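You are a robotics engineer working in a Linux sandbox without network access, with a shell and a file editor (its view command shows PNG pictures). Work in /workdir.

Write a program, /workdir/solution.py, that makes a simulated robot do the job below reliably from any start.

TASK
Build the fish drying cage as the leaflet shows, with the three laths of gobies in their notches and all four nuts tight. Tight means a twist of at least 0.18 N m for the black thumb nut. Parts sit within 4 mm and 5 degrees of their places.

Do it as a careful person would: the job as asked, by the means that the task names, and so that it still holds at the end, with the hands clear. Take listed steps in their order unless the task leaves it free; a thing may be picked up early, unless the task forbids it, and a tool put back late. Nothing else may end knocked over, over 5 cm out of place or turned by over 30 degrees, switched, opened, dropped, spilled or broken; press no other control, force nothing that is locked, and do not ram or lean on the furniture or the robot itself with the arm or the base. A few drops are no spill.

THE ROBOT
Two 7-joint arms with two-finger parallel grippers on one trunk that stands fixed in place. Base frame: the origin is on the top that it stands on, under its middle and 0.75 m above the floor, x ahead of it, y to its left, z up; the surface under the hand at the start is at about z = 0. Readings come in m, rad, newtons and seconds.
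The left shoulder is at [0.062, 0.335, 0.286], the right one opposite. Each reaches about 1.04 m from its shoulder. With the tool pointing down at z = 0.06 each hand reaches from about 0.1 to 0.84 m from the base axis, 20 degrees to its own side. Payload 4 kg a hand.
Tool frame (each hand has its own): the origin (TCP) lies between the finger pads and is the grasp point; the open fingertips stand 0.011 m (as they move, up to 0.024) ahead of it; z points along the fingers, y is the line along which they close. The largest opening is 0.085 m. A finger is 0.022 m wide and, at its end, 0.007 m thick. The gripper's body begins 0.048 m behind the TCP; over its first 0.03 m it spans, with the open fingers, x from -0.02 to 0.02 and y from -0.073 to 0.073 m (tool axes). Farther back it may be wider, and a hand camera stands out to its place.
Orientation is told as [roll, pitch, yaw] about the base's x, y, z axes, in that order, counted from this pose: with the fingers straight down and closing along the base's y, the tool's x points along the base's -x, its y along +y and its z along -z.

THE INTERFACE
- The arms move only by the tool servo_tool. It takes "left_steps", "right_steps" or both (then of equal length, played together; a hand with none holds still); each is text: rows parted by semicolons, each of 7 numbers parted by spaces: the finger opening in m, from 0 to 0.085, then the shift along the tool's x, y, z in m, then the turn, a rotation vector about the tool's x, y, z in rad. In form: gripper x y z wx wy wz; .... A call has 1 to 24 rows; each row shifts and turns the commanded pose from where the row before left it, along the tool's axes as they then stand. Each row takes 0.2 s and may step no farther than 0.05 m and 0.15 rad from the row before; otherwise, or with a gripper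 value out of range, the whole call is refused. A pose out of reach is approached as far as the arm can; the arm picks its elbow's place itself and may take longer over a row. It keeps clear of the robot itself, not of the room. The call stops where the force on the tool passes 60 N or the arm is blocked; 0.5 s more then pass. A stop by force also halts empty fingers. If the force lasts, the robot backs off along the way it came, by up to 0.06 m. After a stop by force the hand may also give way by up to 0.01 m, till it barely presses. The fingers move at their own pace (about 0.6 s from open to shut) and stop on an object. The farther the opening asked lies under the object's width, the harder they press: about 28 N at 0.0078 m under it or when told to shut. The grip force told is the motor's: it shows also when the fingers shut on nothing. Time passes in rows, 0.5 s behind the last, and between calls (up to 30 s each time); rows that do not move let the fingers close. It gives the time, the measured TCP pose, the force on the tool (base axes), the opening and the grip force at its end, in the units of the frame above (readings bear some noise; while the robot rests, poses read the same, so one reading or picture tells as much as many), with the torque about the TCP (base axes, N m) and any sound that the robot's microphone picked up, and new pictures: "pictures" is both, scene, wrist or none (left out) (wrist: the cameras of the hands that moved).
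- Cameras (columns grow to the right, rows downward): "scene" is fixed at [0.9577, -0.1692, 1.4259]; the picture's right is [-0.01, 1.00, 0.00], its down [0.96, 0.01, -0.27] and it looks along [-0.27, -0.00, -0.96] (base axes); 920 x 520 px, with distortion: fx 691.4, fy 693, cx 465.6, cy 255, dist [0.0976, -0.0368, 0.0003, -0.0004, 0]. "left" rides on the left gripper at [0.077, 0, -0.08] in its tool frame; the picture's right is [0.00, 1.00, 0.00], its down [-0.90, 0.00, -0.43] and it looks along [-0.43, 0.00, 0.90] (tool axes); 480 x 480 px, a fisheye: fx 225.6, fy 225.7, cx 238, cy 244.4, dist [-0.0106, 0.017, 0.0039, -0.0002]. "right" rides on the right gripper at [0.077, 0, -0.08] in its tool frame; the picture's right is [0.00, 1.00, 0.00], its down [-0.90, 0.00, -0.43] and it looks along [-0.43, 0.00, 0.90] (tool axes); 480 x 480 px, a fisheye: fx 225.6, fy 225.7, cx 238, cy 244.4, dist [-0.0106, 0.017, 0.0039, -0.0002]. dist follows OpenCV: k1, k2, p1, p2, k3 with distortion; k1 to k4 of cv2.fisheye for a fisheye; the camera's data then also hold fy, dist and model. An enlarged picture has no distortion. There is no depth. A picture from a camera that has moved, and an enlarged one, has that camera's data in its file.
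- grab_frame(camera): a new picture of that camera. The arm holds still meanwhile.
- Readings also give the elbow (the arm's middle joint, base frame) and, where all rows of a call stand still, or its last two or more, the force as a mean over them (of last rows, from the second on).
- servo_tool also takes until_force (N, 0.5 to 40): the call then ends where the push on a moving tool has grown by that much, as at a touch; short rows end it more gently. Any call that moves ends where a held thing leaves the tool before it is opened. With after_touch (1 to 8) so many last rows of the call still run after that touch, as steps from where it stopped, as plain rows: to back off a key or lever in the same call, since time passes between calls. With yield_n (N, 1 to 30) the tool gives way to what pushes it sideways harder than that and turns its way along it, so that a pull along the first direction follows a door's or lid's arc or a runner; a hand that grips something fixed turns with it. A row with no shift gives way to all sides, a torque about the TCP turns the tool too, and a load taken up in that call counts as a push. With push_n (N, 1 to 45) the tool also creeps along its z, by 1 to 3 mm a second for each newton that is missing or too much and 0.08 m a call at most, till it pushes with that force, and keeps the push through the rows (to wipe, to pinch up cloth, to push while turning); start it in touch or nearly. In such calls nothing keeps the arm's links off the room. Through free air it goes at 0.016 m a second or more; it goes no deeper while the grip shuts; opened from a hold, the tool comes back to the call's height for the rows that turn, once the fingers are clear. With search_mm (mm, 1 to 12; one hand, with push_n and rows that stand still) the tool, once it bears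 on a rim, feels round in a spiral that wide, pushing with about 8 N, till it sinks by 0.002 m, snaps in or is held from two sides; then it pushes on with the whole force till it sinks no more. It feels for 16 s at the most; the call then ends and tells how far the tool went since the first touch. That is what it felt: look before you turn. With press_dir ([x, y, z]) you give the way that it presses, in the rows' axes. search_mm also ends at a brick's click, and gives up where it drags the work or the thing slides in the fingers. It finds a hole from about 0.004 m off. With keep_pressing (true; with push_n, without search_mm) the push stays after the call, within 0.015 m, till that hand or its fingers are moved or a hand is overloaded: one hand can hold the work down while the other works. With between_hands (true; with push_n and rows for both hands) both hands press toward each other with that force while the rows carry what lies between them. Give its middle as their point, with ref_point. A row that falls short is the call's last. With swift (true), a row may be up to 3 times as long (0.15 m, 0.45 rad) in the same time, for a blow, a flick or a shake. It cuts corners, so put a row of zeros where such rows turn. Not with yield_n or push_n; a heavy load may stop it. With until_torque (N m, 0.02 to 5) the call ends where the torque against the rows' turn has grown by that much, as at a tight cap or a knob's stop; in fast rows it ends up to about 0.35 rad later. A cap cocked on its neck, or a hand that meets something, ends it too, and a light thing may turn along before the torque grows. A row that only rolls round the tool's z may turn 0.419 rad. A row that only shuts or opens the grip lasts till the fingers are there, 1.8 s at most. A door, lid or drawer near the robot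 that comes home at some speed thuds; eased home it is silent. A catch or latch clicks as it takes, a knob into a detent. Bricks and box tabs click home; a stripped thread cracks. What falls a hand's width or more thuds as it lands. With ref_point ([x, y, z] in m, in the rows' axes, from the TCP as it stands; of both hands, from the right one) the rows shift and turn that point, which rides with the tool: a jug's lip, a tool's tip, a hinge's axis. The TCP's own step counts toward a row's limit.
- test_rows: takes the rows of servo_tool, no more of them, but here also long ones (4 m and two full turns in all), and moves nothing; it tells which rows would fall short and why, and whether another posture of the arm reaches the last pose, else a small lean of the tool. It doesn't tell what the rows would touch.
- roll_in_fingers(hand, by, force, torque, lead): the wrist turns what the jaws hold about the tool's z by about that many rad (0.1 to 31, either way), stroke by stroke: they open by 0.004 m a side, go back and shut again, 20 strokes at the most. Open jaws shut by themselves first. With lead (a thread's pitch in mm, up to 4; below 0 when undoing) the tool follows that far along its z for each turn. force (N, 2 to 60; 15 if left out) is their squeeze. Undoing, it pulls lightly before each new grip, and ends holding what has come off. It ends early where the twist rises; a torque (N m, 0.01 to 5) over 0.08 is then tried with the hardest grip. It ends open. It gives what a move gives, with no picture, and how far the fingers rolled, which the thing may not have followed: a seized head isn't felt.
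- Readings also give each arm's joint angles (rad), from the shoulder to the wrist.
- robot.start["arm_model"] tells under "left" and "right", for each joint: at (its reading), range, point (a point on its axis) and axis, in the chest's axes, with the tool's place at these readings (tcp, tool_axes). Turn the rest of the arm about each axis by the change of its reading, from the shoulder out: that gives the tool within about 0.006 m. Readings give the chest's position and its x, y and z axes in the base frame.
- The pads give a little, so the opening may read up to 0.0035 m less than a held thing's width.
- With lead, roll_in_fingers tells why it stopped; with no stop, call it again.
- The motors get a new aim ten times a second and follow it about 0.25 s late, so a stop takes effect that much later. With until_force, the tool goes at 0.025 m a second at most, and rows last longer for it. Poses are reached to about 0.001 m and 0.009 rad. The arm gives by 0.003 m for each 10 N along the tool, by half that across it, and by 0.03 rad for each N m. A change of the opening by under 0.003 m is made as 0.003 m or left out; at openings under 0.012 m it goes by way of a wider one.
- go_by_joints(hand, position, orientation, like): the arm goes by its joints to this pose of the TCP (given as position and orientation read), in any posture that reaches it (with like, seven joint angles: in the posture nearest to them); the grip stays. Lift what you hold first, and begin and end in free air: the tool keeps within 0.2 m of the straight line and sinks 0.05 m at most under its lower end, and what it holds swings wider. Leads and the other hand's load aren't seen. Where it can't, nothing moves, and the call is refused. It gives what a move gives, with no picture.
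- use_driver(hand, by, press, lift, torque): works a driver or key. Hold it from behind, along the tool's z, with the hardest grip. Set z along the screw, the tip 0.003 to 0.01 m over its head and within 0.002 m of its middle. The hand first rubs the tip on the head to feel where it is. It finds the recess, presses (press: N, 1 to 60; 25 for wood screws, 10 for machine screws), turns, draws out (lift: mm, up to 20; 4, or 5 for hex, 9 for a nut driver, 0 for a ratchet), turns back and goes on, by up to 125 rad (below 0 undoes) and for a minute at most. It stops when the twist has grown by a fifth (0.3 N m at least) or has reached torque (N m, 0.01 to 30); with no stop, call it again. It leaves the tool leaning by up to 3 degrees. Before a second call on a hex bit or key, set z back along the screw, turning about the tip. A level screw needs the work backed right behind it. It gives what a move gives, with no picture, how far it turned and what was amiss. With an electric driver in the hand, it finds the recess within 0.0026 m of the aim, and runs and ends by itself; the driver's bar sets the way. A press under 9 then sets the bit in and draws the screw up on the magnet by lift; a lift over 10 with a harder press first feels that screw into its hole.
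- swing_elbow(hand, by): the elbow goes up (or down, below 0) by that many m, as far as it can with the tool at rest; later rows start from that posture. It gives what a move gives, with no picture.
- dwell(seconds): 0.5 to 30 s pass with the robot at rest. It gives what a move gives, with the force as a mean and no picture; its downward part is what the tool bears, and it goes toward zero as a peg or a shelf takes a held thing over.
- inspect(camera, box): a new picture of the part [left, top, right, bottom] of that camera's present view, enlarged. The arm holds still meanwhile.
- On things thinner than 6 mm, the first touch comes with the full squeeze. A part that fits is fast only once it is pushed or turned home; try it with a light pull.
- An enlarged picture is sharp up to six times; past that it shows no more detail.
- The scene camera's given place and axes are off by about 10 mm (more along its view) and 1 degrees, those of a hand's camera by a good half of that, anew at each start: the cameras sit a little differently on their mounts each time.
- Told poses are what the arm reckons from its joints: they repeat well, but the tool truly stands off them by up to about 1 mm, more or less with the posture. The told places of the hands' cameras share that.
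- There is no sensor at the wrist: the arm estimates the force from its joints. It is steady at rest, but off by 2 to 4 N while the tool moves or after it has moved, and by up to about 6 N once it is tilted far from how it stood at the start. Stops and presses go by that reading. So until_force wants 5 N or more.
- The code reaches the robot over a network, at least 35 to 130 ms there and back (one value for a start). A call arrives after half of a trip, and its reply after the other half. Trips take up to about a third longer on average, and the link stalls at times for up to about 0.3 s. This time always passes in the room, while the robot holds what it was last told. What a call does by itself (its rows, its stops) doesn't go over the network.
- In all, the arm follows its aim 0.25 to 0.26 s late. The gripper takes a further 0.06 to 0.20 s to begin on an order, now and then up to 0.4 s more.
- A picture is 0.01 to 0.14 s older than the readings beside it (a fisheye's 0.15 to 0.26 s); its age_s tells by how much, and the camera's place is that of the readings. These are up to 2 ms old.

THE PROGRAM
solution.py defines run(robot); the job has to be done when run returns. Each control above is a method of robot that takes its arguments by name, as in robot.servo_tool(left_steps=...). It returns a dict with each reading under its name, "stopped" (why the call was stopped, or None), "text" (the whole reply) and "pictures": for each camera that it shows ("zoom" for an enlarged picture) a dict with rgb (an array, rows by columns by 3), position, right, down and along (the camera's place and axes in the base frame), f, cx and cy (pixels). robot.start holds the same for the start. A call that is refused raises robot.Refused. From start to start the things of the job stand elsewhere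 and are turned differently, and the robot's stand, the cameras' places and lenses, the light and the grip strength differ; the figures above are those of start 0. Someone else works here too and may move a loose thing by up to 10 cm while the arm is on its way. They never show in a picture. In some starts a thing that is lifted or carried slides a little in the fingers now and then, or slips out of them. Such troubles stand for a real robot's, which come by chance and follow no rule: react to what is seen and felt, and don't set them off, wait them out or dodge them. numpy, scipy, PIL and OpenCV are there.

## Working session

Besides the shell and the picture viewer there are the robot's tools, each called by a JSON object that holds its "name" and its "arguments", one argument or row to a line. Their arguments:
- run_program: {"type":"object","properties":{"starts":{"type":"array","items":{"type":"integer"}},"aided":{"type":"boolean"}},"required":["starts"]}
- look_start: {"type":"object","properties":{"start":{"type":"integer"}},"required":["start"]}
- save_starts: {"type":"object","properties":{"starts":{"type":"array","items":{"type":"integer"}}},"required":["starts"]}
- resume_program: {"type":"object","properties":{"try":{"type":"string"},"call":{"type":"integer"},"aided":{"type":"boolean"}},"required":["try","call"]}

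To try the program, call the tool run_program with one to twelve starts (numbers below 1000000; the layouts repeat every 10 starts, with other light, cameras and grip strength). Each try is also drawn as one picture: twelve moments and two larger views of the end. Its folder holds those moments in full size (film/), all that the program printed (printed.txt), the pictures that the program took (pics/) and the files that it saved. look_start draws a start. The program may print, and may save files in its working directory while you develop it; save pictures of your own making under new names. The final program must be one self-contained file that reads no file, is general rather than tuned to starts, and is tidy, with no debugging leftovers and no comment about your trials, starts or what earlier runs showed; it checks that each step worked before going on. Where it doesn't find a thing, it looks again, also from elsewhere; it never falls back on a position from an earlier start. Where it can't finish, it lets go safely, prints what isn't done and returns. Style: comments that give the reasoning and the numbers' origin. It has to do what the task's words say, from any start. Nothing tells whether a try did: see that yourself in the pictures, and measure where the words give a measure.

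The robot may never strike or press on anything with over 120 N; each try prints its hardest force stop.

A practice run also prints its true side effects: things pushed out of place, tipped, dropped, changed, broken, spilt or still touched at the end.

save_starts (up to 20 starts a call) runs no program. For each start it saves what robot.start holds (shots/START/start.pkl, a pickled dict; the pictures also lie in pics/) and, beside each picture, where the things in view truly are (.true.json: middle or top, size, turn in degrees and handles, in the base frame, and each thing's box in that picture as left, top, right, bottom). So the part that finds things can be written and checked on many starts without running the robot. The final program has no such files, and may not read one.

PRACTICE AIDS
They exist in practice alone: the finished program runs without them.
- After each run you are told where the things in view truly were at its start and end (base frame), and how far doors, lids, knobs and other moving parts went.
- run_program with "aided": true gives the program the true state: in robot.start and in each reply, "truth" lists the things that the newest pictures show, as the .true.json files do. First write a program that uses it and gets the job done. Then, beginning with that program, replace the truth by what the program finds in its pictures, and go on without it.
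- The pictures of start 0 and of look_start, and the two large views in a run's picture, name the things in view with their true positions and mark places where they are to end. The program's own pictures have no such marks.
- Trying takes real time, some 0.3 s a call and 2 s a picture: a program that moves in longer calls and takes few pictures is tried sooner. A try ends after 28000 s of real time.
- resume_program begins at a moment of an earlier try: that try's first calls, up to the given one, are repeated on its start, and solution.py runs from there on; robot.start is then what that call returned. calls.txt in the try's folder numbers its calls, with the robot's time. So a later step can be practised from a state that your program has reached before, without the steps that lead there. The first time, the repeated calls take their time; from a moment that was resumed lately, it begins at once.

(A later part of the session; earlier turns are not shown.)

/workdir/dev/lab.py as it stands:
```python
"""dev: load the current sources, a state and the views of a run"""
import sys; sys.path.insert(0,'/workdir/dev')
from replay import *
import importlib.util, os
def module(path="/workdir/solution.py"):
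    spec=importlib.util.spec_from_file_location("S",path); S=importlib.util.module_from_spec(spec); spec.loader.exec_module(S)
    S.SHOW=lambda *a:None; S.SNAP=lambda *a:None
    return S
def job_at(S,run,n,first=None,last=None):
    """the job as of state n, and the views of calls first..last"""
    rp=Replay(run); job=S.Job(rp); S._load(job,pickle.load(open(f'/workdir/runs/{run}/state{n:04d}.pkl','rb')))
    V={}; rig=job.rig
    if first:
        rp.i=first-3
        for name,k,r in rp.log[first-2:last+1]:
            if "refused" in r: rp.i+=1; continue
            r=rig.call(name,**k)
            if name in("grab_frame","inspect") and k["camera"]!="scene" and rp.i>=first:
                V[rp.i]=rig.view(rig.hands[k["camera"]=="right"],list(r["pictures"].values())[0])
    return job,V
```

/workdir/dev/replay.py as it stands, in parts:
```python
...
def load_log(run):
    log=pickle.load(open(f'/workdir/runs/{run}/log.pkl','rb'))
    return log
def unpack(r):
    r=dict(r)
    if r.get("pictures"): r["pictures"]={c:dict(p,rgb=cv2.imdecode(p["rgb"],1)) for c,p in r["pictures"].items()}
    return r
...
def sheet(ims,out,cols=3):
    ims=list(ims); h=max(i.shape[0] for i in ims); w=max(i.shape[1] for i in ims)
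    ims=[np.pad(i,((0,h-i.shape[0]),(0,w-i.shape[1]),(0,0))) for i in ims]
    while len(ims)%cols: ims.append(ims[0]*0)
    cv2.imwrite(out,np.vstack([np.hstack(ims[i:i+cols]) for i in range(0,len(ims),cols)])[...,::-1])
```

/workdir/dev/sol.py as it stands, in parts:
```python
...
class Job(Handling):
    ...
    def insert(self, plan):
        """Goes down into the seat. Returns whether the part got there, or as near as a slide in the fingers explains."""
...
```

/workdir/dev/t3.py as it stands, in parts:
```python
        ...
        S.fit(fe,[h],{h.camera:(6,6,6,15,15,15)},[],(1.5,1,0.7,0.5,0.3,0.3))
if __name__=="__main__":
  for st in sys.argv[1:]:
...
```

```bash
cd /workdir && for s in 41 42 45 49; do echo == $s; sed -n '/RELAY /,/RELAY DONE/p' runs/016_start$s/notes.txt | grep -v miss | cut -c1-170; done; grep -h -A1 "^far" runs/016_start4[12]/notes.txt | cut -c1-330; python3 - <<'EOF'
import sys; sys.path.insert(0,'dev')
from replay import *
np.set_printoptions(precision=2,suppress=True,linewidth=200)
for s in (40,44,46,50,52):
    log=load_log(f'016_start{s}')
    for i,(n,k,r) in enumerate(log):
        if 'refused' in r:
            h=k['hand']; o='left' if h=='right' else 'right'; p=log[i-1][2]
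            print(s,i,h,np.array(k['position']),np.array(k['orientation']),'like',np.array(k['like']),'| from',np.array(p[h+'_position']),np.array(p[h+'_joint angles']),'| other',np.array(p[o+'_position']),np.array(p[o+'_orientation']), log[i-1][0])
EOF
```

```text
== 41
RELAY nut [ 0.  0. -9.  0.  0. 45.] 0.028
   refit 0.81 0.83 [-0.4  0.  -3.3  7.4  0.7  0. ] [-1.2 -0.  -2.9  9.9 33.2 -0.2]
#111 meeting share 0.81 [-0.   0.1 -2.8  7.6  0.7  0. ]
   refit 0.79 0.78 [-0.1 -0.4  1.1  4.5  9.4  0. ] [-0.1 -0.5  1.3  4.4  9.5  0. ]
#114    taker share 0.79 [-0.1 -0.3 -1.7 12.  10.1  0.1]
   there 0.51 62
   opening 26.7 31.4 [-0.9 -1.2 -4.9]
#121    held share 0.73 [-0.1  0.   0.6  0.  -3.2  0. ] -> [ 0.6  0.   0.6 -0.9 -3.1 -0. ]
   refit 0.76 0.77 [ -1.1   0.1   1.6  -8.3 -10.8  -0. ] [-1.8  0.1  1.8 -6.7 18.8  0.2]
#137 meeting share 0.76 [ -0.6   0.1   2.2  -9.2 -13.9  -0. ]
   refit 0.79 0.79 [-0.1 -0.2  1.1 -2.8  8.3  0. ] [-0.1 -0.2  1.1 -2.8  8.3  0. ]
#140    taker share 0.79 [ -0.7  -0.    3.2 -12.   -5.6  -0.1]
   there 0.68 58
   opening 26.7 31.0 [-0.9  1.9  2.2]
#147    held share 0.76 [0.1 0.  0.6 0.  5.6 0. ] -> [ 1.1  0.   0.6  0.1  5.6 -0. ]
RELAY DONE
== 42
RELAY post [  0.   15.   67.   69.3  69.3 -69.3] 0.024
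   refit 0.93 0.92 [  1.   -0.2   1.2  -4.4 -10.3   2.7] [ 0.8 -0.2  1.4 -3.6  0.6 -2.8]
#44 meeting share 0.93 [ 1.1  0.1  1.1 -1.7 -8.4  1.4]
   refit 0.93 0.93 [-0.2  0.7  0.3  4.9  3.   1.6] [-0.2  0.7  0.3  4.9  3.   1.6]
#47    taker share 0.93 [ 1.   0.8  1.4  3.2 -5.4  3. ]
   there 0.86 229
   opening 23.9 21.6 [-2.5 -2.1  0.1]
#54    held share 0.97 [-0.5  0.   0.1  0.  -3.4  0. ] -> [-0.6 -0.1  0.1  1.1 -3.6  0.9]
   refit 0.95 0.95 [ 0.2 -0.  -0.4 -1.8 -0.9  0.8] [ 0.2 -0.  -0.4 -1.8 -0.9  0.8]
#71 meeting share 0.95 [-0.4 -0.1 -0.2 -0.8 -4.4  1.8]
   refit 0.96 0.96 [ 0.6  0.1 -0.3  3.1 -0.6 -0.9] [ 0.6  0.1 -0.3  3.1 -0.6 -0.9]
#75    taker share 0.96 [ 0.1  0.  -0.5  2.3 -5.   0.9]
   there 0.98 127
   opening 23.9 21.7 [-0.3  1.4  0.5]
#83    held share 0.99 [-0.3  0.   0.5  0.  -0.8  0. ] -> [ 0.   0.1  0.5 -5.9 -0.3 -1.7]
RELAY DONE
== 45
RELAY short panel [  63.     0.    66.   127.3   -0.  -127.3] 0.006
   refit 0.82 0.83 [ 0.8 -0.3 -3.3 -1.9 -4.4 -2.3] [ 0.8 -0.3 -3.3 -2.8 -4.4 -1.8]
#125 meeting share 0.82 [ 1.3 -0.3 -2.8 -2.7 -7.4 -2.5]
   refit 0.90 0.91 [-3.9  1.9  0.4  9.6 -0.1 12. ] [-0.5  1.6  0.4  7.6  3.6 12.6]
#129    taker share 0.90 [-2.6  1.6 -2.4  6.8 -7.5  9.5]
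   there 0.69 139
   opening 5.9 37.5 [0.  1.7 1. ]
#137    held share 0.97 [-0.2  0.   0.2  0.  -1.3  0. ] -> [-0.3  0.6  0.2  4.1 -1.4  3.3]
   refit 0.85 0.85 [-0.2  0.7  2.3 10.1  1.8 -3.2] [ 0.3  0.5  3.2  7.1 -3.9 -2.5]
#155 meeting share 0.85 [-0.6  1.3  2.5 14.1  0.4  0.1]
   refit 0.93 0.93 [  2.9  -1.7   0.8 -17.2  -6.4  -1.8] [  3.1  -1.7   0.8 -17.1  -6.5  -1.8]
#159    taker share 0.93 [ 2.3 -0.4  3.3 -3.  -6.  -1.7]
   there 0.75 140
   opening 5.9 36.7 [1.2 1.3 0.9]
#167    held share 0.94 [-0.3  0.   0.2  0.   1.2  0. ] -> [-0.  -0.1  0.2  2.9  1.   0.7]
RELAY DONE
== 49
RELAY nut [-17.    0.    8.   69.3  69.3  69.3] 0.016
   refit 0.84 0.84 [  0.7   0.1  -1.2  -3.4 -15.2  -0. ] [  0.7   0.1  -1.2  -3.4 -14.9  -0. ]
#109 meeting share 0.84 [  1.3   0.1  -0.3  -3.5 -17.6  -0. ]
   refit 0.91 0.91 [  4.3   0.    0.1   6.1 -23.8  -0. ] [  4.9   1.9   0.1  10.3 -29.8  -0.1]
#112    taker share 0.91 [  5.6   0.1  -0.1   2.6 -41.4   0.1]
   there 0.41 22
   opening 16.5 31.7 [-2.1  0.7  0.2]
#119    held share 0.79 [0.1 0.  0.3 0.  2.6 0. ] -> [0.2 0.2 0.3 0.4 2.6 0.5]
   refit 0.85 0.86 [ 0.1 -0.1 -2.7 -2.8  0.6  2.9] [ -2.5   0.   -3.4   4.2 132.6  -4.3]
#135 meeting share 0.85 [ 0.3  0.2 -2.3 -2.4  3.1  3.4]
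   refit 0.88 0.88 [-0.1 -0.4 -0.7  3.1 -0.1 -8.2] [-0.1 -0.5 -0.8  3.9 -0.1 -8.4]
#138    taker share 0.88 [ 0.1 -0.2 -3.   0.6  3.  -4.8]
   there 0.61 36
   opening 26.7 32.3 [-0.3  0.   5. ]
#145    held share 0.69 [0.1 0.  0.2 0.  0.6 0. ] -> [-0.2  0.1  0.2 -0.1  0.6 -0. ]
RELAY DONE
far [0.7 0.4 0.3] [1.1 0.4 0.3] t: 418.5
left_position: [0.7009, 0.3995, 0.3498]
--
far [0.7 0.4 0.4] [1.1 0.4 0.3] t: 366.3
left_position: [0.7012, 0.3974, 0.3504]
40 103 right [ 0.5  -0.21  0.45] [1.57 1.57 0.  ] like [-0.59  0.6  -0.29  1.64 -1.23  1.75  2.22] | from [ 0.5  -0.28  0.45] [ 0.48  0.37  0.66  0.99 -0.23  1.85 -1.5 ] | other [0.5  0.21 0.45] [-1.7  -1.57  0.12] go_by_joints
44 105 right [ 0.5  -0.17  0.43] [ 0.   -0.79  1.57] like [-0.22  0.32 -0.12  1.36 -0.74  1.56 -1.42] | from [ 0.5  -0.28  0.45] [ 0.14  0.34  0.05  0.99 -0.02  1.82  1.47] | other [0.5  0.17 0.47] [ 0.01 -0.78 -1.58] go_by_joints
46 103 right [ 0.5  -0.21  0.45] [ 1.57 -1.57  0.  ] like [-0.39  0.57  0.02  1.65 -1.32  1.9  -0.88] | from [ 0.5  -0.28  0.45] [-0.12  0.39 -0.43  0.94  0.16  1.87  1.33] | other [0.5  0.21 0.45] [ 1.1  -1.57 -2.67] go_by_joints
50 103 right [ 0.5  -0.17  0.43] [ 0.   -0.79  1.57] like [-0.22  0.32 -0.12  1.36 -0.74  1.56 -1.41] | from [ 0.5  -0.28  0.45] [ 0.1   0.34 -0.01  0.99  0.    1.82  1.46] | other [0.5  0.17 0.47] [ 0.   -0.78 -1.57] go_by_joints
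52 103 right [ 0.5  -0.21  0.45] [ 1.57 -1.57  0.  ] like [-0.39  0.57  0.02  1.65 -1.32  1.9  -0.88] | from [ 0.5  -0.28  0.45] [ 0.16  0.36  0.09  0.95 -0.04  1.87  1.49] | other [0.5  0.21 0.45] [-1.3  -1.57 -0.28] go_by_joints
```

```bash
cd /workdir && grep -h "^back" runs/016_start4[1245]/notes.txt; python3 - <<'EOF'
import sys; sys.path.insert(0,'dev')
from replay import *
np.set_printoptions(precision=3,suppress=True,linewidth=200)
log=load_log('016_start41')
for n,k,r in log[-3:]: print({a:b[:150] for a,b in k.items()}, '\n', ' | '.join(l for l in r['text'].split('\n') if not l.startswith(('right','chest'))))
EOF
for s in 43 48; do grep -B9 "does not get" runs/016_start$s/notes.txt | cut -c1-200; done
```

```text
back [501.2 399.2 342.3] [900. 400. 350.]
back [501.2 396.8 343. ] [900. 400. 350.]
back [501.  399.8 342.5] [900. 400. 350.]
back [499.8 399.9 342. ] [900. 400. 350.]
{'left_steps': '0.033600 0.000000 0.000000 0.000000 0.000000 0.000000 0.000000; 0.033600 -0.003715 -0.009996 -0.000941 0.001103 0.004687 -0.065375; 0.033600 -0.006100'} 
 t: 417.5 | left_position: [0.6994, 0.3999, 0.3502] | left_orientation: [-0.007, 0.033, 3.14] | left_force: [-1.3, -0.5, 1.7] | left_mean force: [-1.18, -0.23, 2.21] | left_moment: [0.11, -0.05, 0.08] | left_opening: 0.0339 | left_gripper_force: 0.0 | left_joint angles: [-0.11, 1.018, -0.002, 0.047, 0.003, 2.044, 0.113] | left_elbow: [0.415, 0.374, 0.507] | left joints allow a turn about the tool's z of: [2.793, -3.142]
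{'left_steps': '0.033600 0.022222 0.000000 0.000000 -0.000000 -0.000000 0.000000; 0.033600 0.044444 0.000000 0.000000 -0.000000 -0.000000 0.000000; 0.033600 0.044444 '} 
 t: 418.5 | left_position: [0.7009, 0.3995, 0.3498] | left_orientation: [-0.007, 0.037, 3.14] | left_force: [-0.8, -0.2, 2.2] | left_moment: [0.02, 0.05, 0.01] | left_opening: 0.0339 | left_gripper_force: 0.0 | left_joint angles: [-0.11, 1.018, -0.002, 0.051, 0.003, 2.037, 0.113] | left_elbow: [0.415, 0.374, 0.507] | left hand out of reach, approached as far as the arm can: row 1 (row 1: joint 4, 6 at its end (1 is at the shoulder); short by 0.021 m and 0.0 rad) | left joints allow a turn about the tool's z of: [2.793, -3.142]
{'left_steps': '0.033600 -0.020000 0.000000 0.000000 0.000000 0.000000 0.000000; 0.033600 -0.040000 0.000000 0.000000 0.000000 0.000000 0.000000; 0.033600 -0.040000 0'} 
 t: 421.3 | left_position: [0.5012, 0.3992, 0.3423] | left_orientation: [-0.005, 0.036, 3.14] | left_force: [-1.3, 0.4, 0.5] | left_mean force: [-1.65, 0.25, 0.67] | left_moment: [-0.03, 0.09, 0.04] | left_opening: 0.0339 | left_gripper_force: 0.1 | left_joint angles: [-0.182, 0.298, -0.031, 1.389, 0.01, 1.419, 0.152] | left_elbow: [0.18, 0.3579, 0.6879] | left joints allow a turn about the tool's z of: [3.142, -4.189]
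   miss [ -1.2   1.    0.2 -11.2   5.2   0.7]
   there 0.85 135
   opening 6.0 40.7 [-2.1  0.6  1.5]
#184    held share 1.00 [ 0.8  0.  -0.4  0.  -5.3  0. ] -> [ 1.1 -0.2 -0.3 -2.1 -5.7 -0.2]
DROP #187 long panel row 4 at [ 429.8 -458.2  215.1]
== state 189 t 261.9 
LOOKED #204
#213 pick roof right share 0.98 moved [-0.8 -0.   0.2  0.9 -2.2 -0.6] [459.9 109.1   8.4]
   miss [-150.2  -10.7 -174.9    5.1   -0.5  346.1]
FAILED roof the right hand does not get where it is sent
   opening 6.0 18.9 [ 1.   1.  -1.4]
#209    held share 0.98 [-0.4  0.   0.9  0.  -1.6  0. ] -> [ 0.1 -0.1  0.9  2.7 -1.7  3.3]
DROP #212 short panel row 9 at [ 521.7 -359.9  212.4]
== state 214 t 316.7 
LOOKED #229
#234 pick nut right share 0.26 moved [-1.3  2.6  0.2  0.1 -0.1  0. ] [ 668.8 -276.7    7.7]
FAILED nut the nut is not where it was
#240 pick lath right share 0.93 moved [-0.7  1.5 -0.7  2.7 -0.5 -0.6] [583.3 110.2 114. ]
   miss [-250.6   56.1 -119.3  -40.7   15.1 1016.8]
FAILED lath the right hand does not get where it is sent
```

```bash
cd /workdir && python3 - <<'EOF'
import sys; sys.path.insert(0,'dev')
from replay import *
import os,re
np.set_printoptions(precision=2,suppress=True,linewidth=200)
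for run in sorted(os.listdir('runs')):
    if run[:3] not in ('014','015','016') or not os.path.exists(f'runs/{run}/log.pkl'): continue
    log=load_log(run); notes=open(f'runs/{run}/notes.txt').read()
    for i,(n,k,r) in enumerate(log[:-3]):
        for l in r.get('text','').split('\n'):
            if 'out of reach' in l:
                h=l.split()[0]
                print(run,i,len(k.get(h+'_steps','').split(';')),np.array(r[h+'_position']),np.array(r[h+'_orientation']),np.array(r[h+'_joint angles']),re.sub(r'.*\(row','row',l).replace('(1 is at the shoulder)',''), log[i+1][0])
EOF
```

```text
016_start43 207 24 [ 0.45 -0.04  0.27] [-0.01 -0.   -1.91] [ 3.06 -0.93  1.56  1.42  0.93  1.67 -0.14] row 15: joint 1 at its end ; short by 0.045 m and 0.105 rad) servo_tool
016_start43 218 8 [ 0.45 -0.04  0.3 ] [-0.    0.   -1.92] [ 3.06 -0.83  1.64  1.34  0.83  1.67 -0.06] row 3: joint 1 at its end ; short by 0.02 m and 0.0 rad) servo_tool
016_start48 237 18 [ 0.64 -0.14  0.3 ] [ 0.03  0.03 -2.59] [ 3.06 -1.02  1.68  0.81  1.12  1.85 -0.2 ] row 6: joint 1 at its end ; short by 0.008 m and 0.035 rad) grab_frame
016_start48 245 6 [ 0.64 -0.14  0.34] [ 0.09  0.09 -2.58] [ 3.06 -0.94  1.68  0.81  1.14  1.85 -0.21] row 3: joint 1 at its end ; short by 0.007 m and 0.017 rad) servo_tool
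```

```bash
cd /workdir && python3 - <<'EOF'
import sys; sys.path.insert(0,'dev')
from replay import *
import os,re
np.set_printoptions(precision=2,suppress=True,linewidth=200)
for run,a,b in (('016_start43',186,207),('016_start48',212,237)):
    log=load_log(run)
    for i,(n,k,r) in list(enumerate(log))[a:b]:
        if n=='servo_tool' and 'right_steps' in k: print(run,i,np.array(r['right_position']),np.array(r['right_orientation']),np.array(r['right_joint angles']))
# how far does the elbow drift in the full jobs?
for run in sorted(os.listdir('runs')):
    if run[:3] not in ('015','016') or not os.path.exists(f'runs/{run}/log.pkl'): continue
    log=load_log(run); out=[]
    for h in ('left','right'):
        J=np.array([r[h+'_joint angles'] for n,k,r in log[5:] if h+'_joint angles' in r]); out+=[np.abs(J[:,0]).max(),J[:,1].min(),np.abs(J[:,2]).max()]
    print(run,np.array(out),end=' ; ')
print(np.array(log[0][2]['arm_model']['right']['range']).T)
EOF
```

```text
016_start43 186 [ 0.43 -0.46  0.34] [0.02 0.01 1.64] [ 0.64  0.47  1.49  1.54 -0.45  1.57 -0.66]
016_start43 189 [ 0.43 -0.46  0.34] [0.02 0.01 1.64] [ 0.64  0.47  1.49  1.54 -0.45  1.57 -0.66]
016_start43 190 [ 0.24 -0.39  0.29] [ 0.01 -0.    2.82] [ 1.76  0.41  2.54  2.16 -0.22  1.33  0.56]
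016_start43 193 [ 0.29 -0.53  0.29] [ 0.01 -0.    2.82] [1.61 0.01 2.4  1.94 0.01 1.21 0.47]
016_start43 196 [ 0.43 -0.53  0.28] [ 0.01 -0.    2.82] [ 2.02 -0.36  2.33  1.61  0.28  1.29 -0.06]
016_start43 199 [ 0.47 -0.39  0.28] [ 0.01 -0.    2.82] [ 2.34 -0.37  2.3   1.62  0.29  1.29 -0.41]
016_start43 202 [ 0.36 -0.31  0.28] [ 0.01 -0.    2.82] [ 2.2   0.01  2.21  1.95  0.    1.21 -0.32]
016_start43 205 [ 0.42 -0.58  0.34] [ 0.01 -0.01  3.14] [ 1.99 -0.36  2.4   1.42  0.25  1.46  0.41]
016_start48 214 [ 0.52 -0.36  0.35] [ 0.01 -0.    2.35] [ 2.45 -0.5   2.14  1.29  0.41  1.57 -1.04]
016_start48 215 [ 0.32 -0.35  0.28] [-0.    0.01  3.09] [ 1.77  0.24  2.15  2.04 -0.22  1.24  0.41]
016_start48 218 [ 0.4  -0.47  0.28] [ 0.   -0.    3.09] [ 1.83 -0.3   2.01  1.78  0.29  1.25  0.05]
016_start48 221 [ 0.54 -0.43  0.28] [0.   0.   3.09] [ 2.34 -0.6   2.17  1.38  0.49  1.42 -0.22]
016_start48 224 [ 0.55 -0.29  0.28] [0.   0.   3.09] [ 2.63 -0.59  2.18  1.39  0.48  1.41 -0.5 ]
016_start48 227 [ 0.41 -0.24  0.28] [0.   0.   3.09] [ 2.47 -0.28  2.04  1.78  0.27  1.24 -0.56]
016_start48 230 [ 0.42 -0.58  0.33] [-0.01  0.    3.14] [ 1.82 -0.44  2.12  1.44  0.37  1.47  0.3 ]
016_start48 232 [ 0.67 -0.28  0.09] [-0.    0.    3.14] [ 2.85 -1.03  2.37  1.16  0.7   1.2  -0.47]
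016_start48 236 [ 0.67 -0.28  0.33] [-0.    0.    3.14] [ 2.97 -0.88  2.3   0.59  0.63  1.82 -0.28]
015_start20 [ 1.13  0.18  0.67  1.25 -0.09  1.53] ; 015_start22 [0.78 0.09 1.5  0.9  0.18 0.71] ; 015_start23 [ 0.43  0.18  0.33  0.48 -0.02  0.54] ; 015_start26 [0.86 0.07 1.49 1.45 0.15 1.44] ; 015_start27 [0.98 0.18 0.39 0.9  0.18 0.37] ; 015_start29 [ 1.26  0.18  0.88  0.73 -0.02  0.48] ; 015_start31 [0.74 0.18 0.39 0.91 0.18 0.37] ; 015_start32 [0.92 0.09 0.59 0.89 0.18 0.36] ; 016_start40 [ 0.69  0.19  0.31  0.62 -0.04  0.68] ; 016_start41 [ 0.59  0.08  0.41  1.03 -0.1   0.91] ; 016_start42 [ 0.76  0.03  0.53  0.68 -0.31  0.57] ; 016_start43 [ 0.56  0.18  0.33  3.06 -0.99  2.54] ; 016_start44 [ 0.58  0.18  0.34  2.15 -0.62  1.94] ; 016_start45 [ 0.49  0.18  0.43  1.1  -0.28  1.01] ; 016_start46 [0.74 0.18 0.51 0.61 0.18 0.43] ; 016_start48 [ 0.49  0.18  0.33  3.06 -1.07  2.47] ; 016_start49 [ 0.57  0.18  0.31  0.82 -0.1   0.72] ; 016_start50 [ 0.6   0.18  0.33  1.16 -0.29  1.  ] ; 016_start51 [ 0.82 -0.23  0.56  0.78 -0.09  0.61] ; 016_start52 [ 0.69  0.18  0.33  0.77 -0.12  0.59] ; [[-3.05 -2.2  -3.05  0.03 -3.05 -2.04 -3.05]
 [ 3.05  2.2   3.05  2.53  3.05  2.04  3.05]]
```

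```bash
cd /workdir && cat > dev/drops.py <<'EOF'
from lab import *
import re
def drops(prefix='016'):
    out=[]
    for run in sorted(os.listdir('/workdir/runs')):
        if not run.startswith(prefix): continue
        L=open(f'/workdir/runs/{run}/notes.txt').read().split('\n')
        for i,l in enumerate(L):
            if l.startswith('DROP'):
                try:
                    st=[m for m in L[i:i+4] if m.startswith('== state')][0]; lk=[m for m in L[i:i+5] if m.startswith('LOOKED')][0]
                except IndexError: continue
                kind=re.match(r'DROP #\d+ (.*) row',l).group(1)
                at=np.array([float(x) for x in re.findall(r'-?[\d.]+',l.split(' at ')[1])])*1e-3
                out.append(dict(run=run,kind=kind,state=int(st.split()[2]),last=int(lk.split('#')[1]),at=at))
    return out
if __name__=="__main__":
    D=drops(); print(len(D))
    for kind in ("post","short panel","long panel","lath","nut","roof"):
        ims=[]
        for j,d in enumerate(D):
            if d['kind']!=kind: continue
            log=load_log(d['run']); z=[unpack(r)['pictures']['zoom']['rgb'] for n,k,r in log[d['state']:d['last']+1] if n=='inspect']
            im=cv2.resize(z[0][...,:3],(380,380),interpolation=cv2.INTER_AREA); cv2.putText(im,f"{j} {d['run'][-2:]} {kind} {z[0].shape[0]}",(4,16),0,.5,(255,0,255),1); ims.append(im)
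        print(kind,len(ims))
        sheet(ims[:24],f"/tmp/d_{kind.replace(' ','')}.png",6 if len(ims)>12 else 4)
EOF
cd dev && python3 drops.py
```

```text
59
post 24
short panel 11
long panel 9
lath 8
nut 5
roof 2
```

View /tmp/d_post.png

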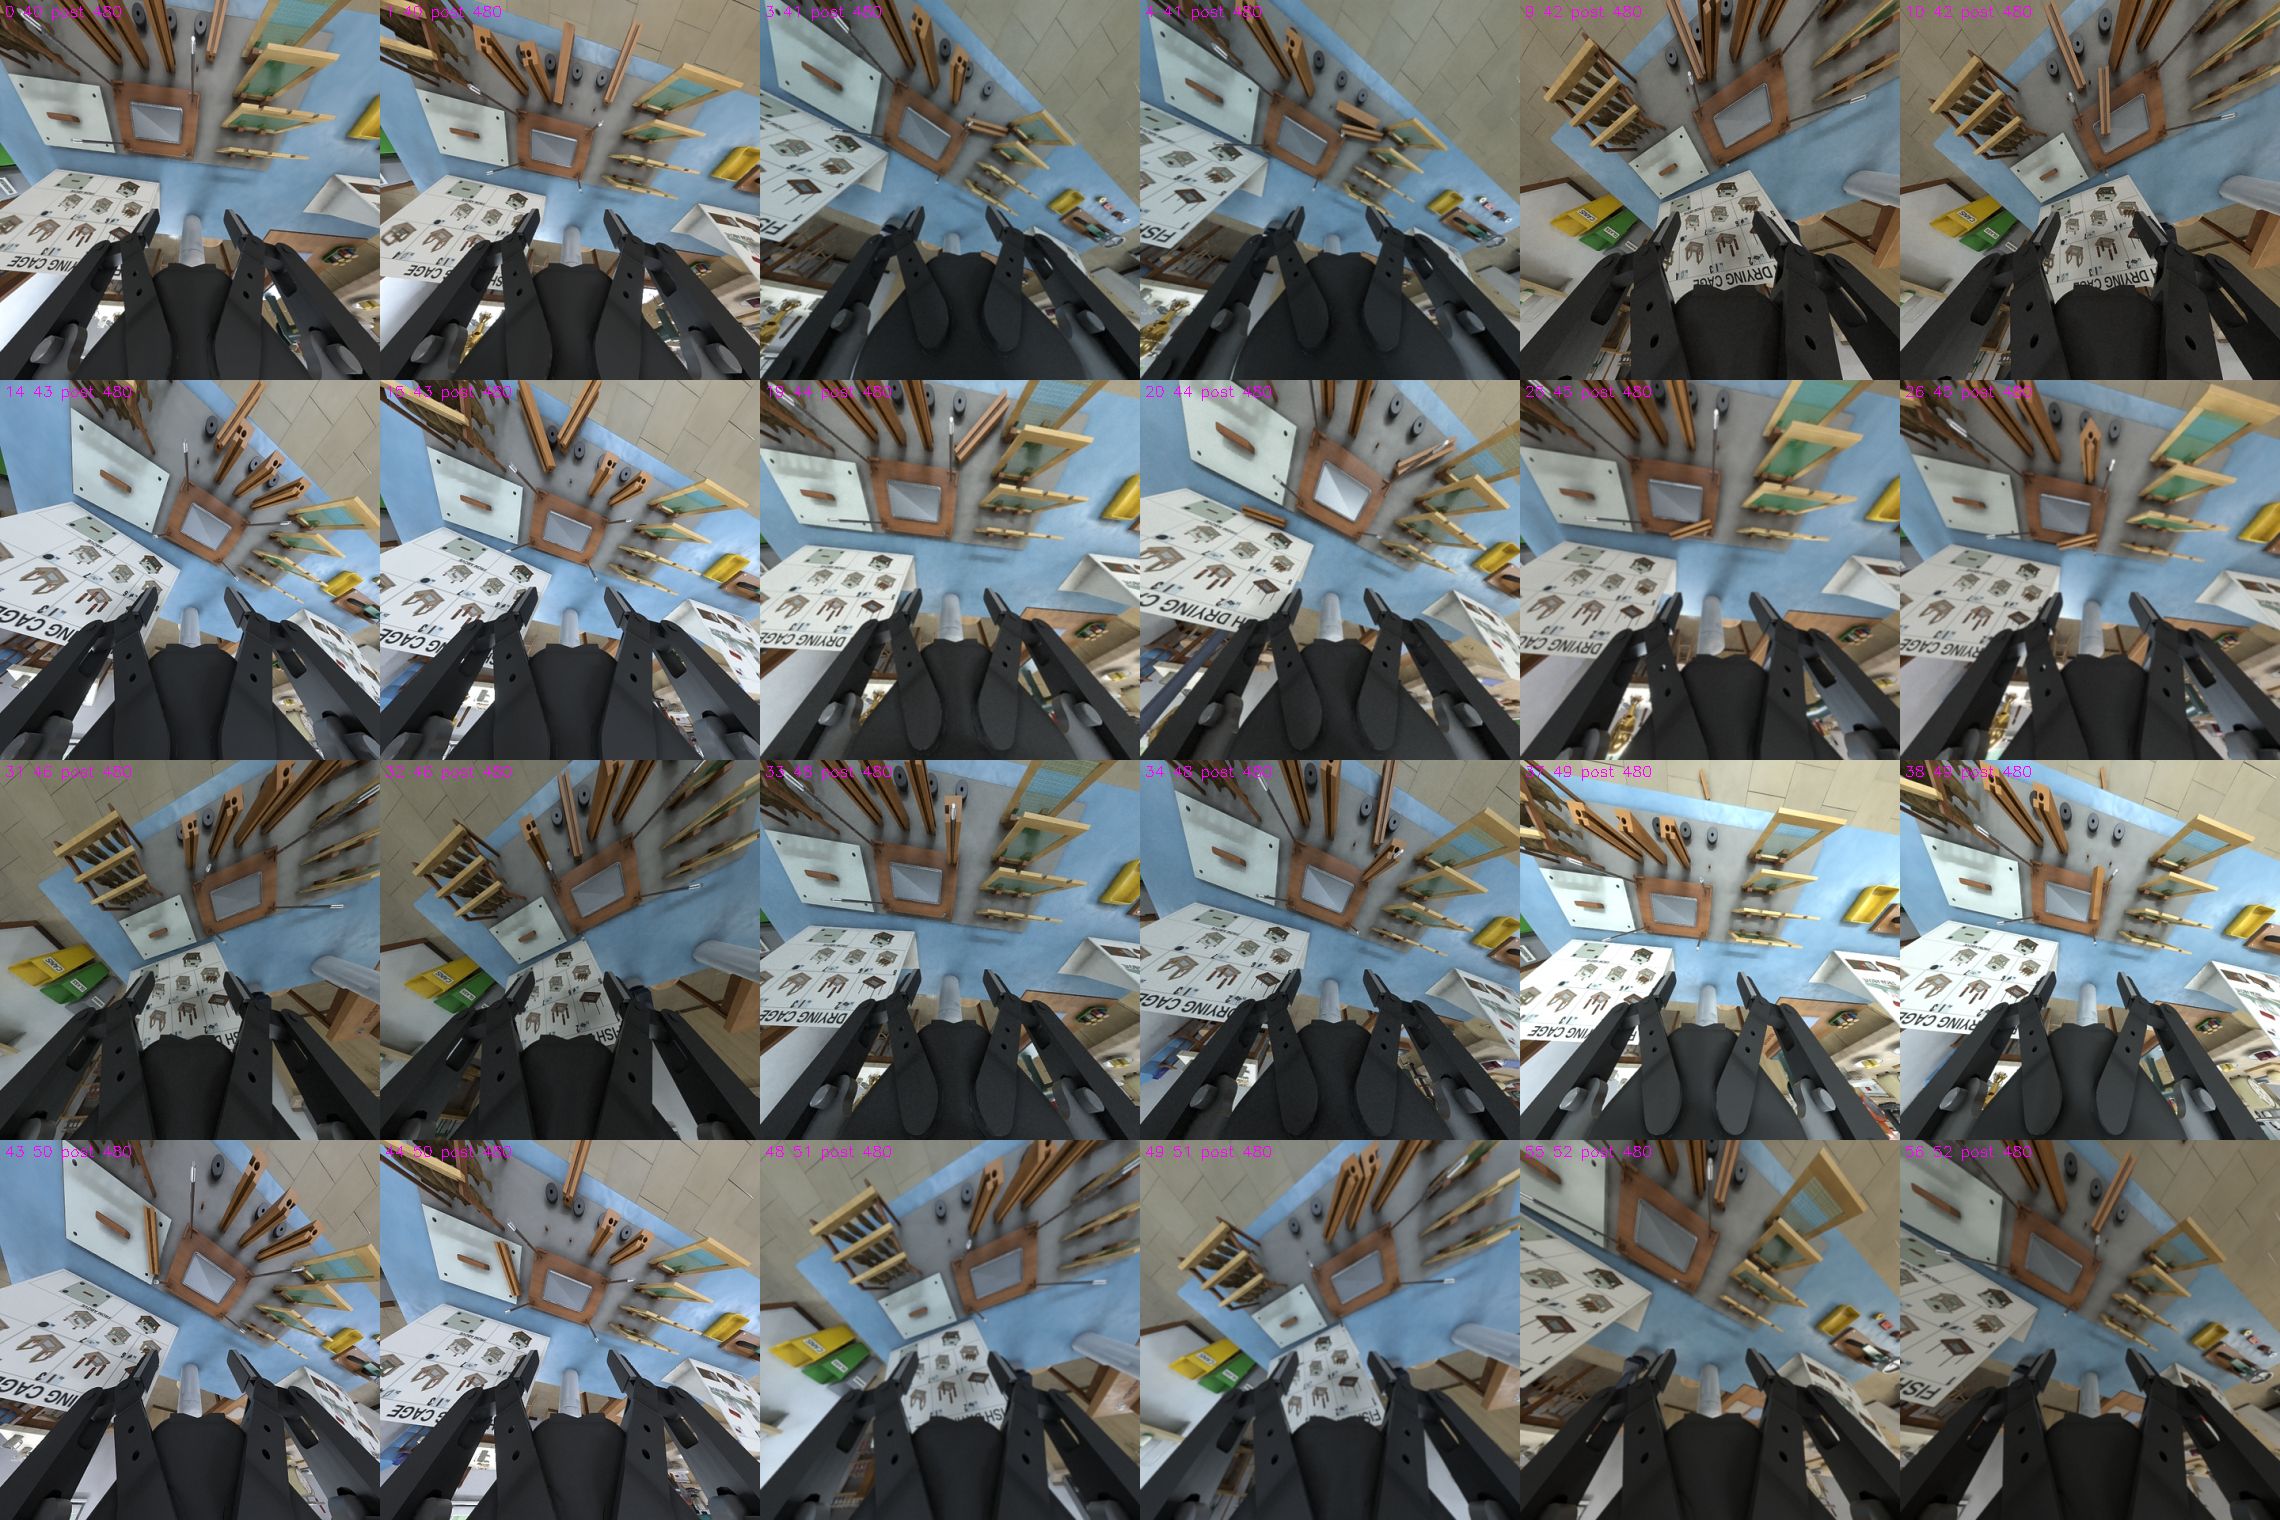

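```bash
cd /workdir && python3 - <<'EOF'
import sys; sys.path.insert(0,'dev')
from replay import *
rows=set()
for run in ('016_start41','016_start45','015_start20'):
    for n,k,r in load_log(run):
        if n=='inspect':
            p=r['pictures']['zoom']; b=k['box']; rows.add((b[2]-b[0],round(p['f']),round(p['cx']),round(p['cy']),tuple(b)))
rows=sorted(rows)
for r in rows[::max(1,len(rows)//28)]: print(r)
print([r for r in rows if r[1]<300][:3], len([r for r in rows if r[1]<300]), len(rows))
log=load_log('016_start41')
print([ (r['text'][:300]) for n,k,r in log if n=='inspect' and r['pictures']['zoom']['f']<300][0])
EOF
```

```text
(70, 499, 48, 954, (254, 3, 324, 73))
(70, 802, 720, 853, (102, 79, 172, 149))
(70, 824, 694, 861, (109, 79, 179, 149))
(70, 897, 54, 953, (238, 65, 308, 135))
(70, 1060, 585, 829, (142, 103, 212, 173))
(70, 1143, 58, 849, (233, 104, 303, 174))
(70, 1311, 253, 760, (201, 127, 271, 197))
(70, 1330, 266, 732, (199, 132, 269, 202))
(70, 1357, 193, 694, (210, 139, 280, 209))
(70, 1417, 274, 615, (198, 153, 268, 223))
(70, 1459, -14, 387, (240, 188, 310, 258))
(70, 1479, 0, 277, (238, 204, 308, 274))
(70, 1500, 268, 395, (199, 187, 269, 257))
(70, 1511, 282, 173, (197, 219, 267, 289))
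(70, 1516, 282, 277, (197, 204, 267, 274))
(77, 1351, 269, 70, (195, 233, 272, 310))
(79, 1301, 168, 22, (210, 241, 289, 319))
(84, 509, 731, 732, (57, 63, 141, 147))
(86, 509, 716, 719, (59, 64, 145, 151))
(88, 885, 299, 761, (182, 87, 270, 175))
(93, 1046, 263, -54, (187, 256, 280, 349))
(97, 937, 282, 616, (181, 116, 278, 212))
(104, 915, 183, 514, (198, 132, 302, 236))
(108, 810, 280, -111, (175, 275, 283, 383))
(114, 574, 615, -41, (72, 266, 186, 381))
(130, 749, 283, 379, (162, 143, 292, 273))
(149, 461, 283, 574, (150, 50, 299, 199))
(200, 205, 440, 440, (67, 23, 267, 223))
(200, 209, 448, 448, (61, 22, 261, 222))
(200, 403, 377, 346, (87, 106, 287, 306))
(200, 415, 357, 335, (95, 110, 295, 310))
[(85, 291, 624, 624, (55, 62, 140, 147)), (200, 112, 240, 240, (134, 0, 334, 200)), (200, 112, 240, 240, (141, 0, 341, 200))] 21 246
0.50 times; it has an f, cx and cy of its own
```

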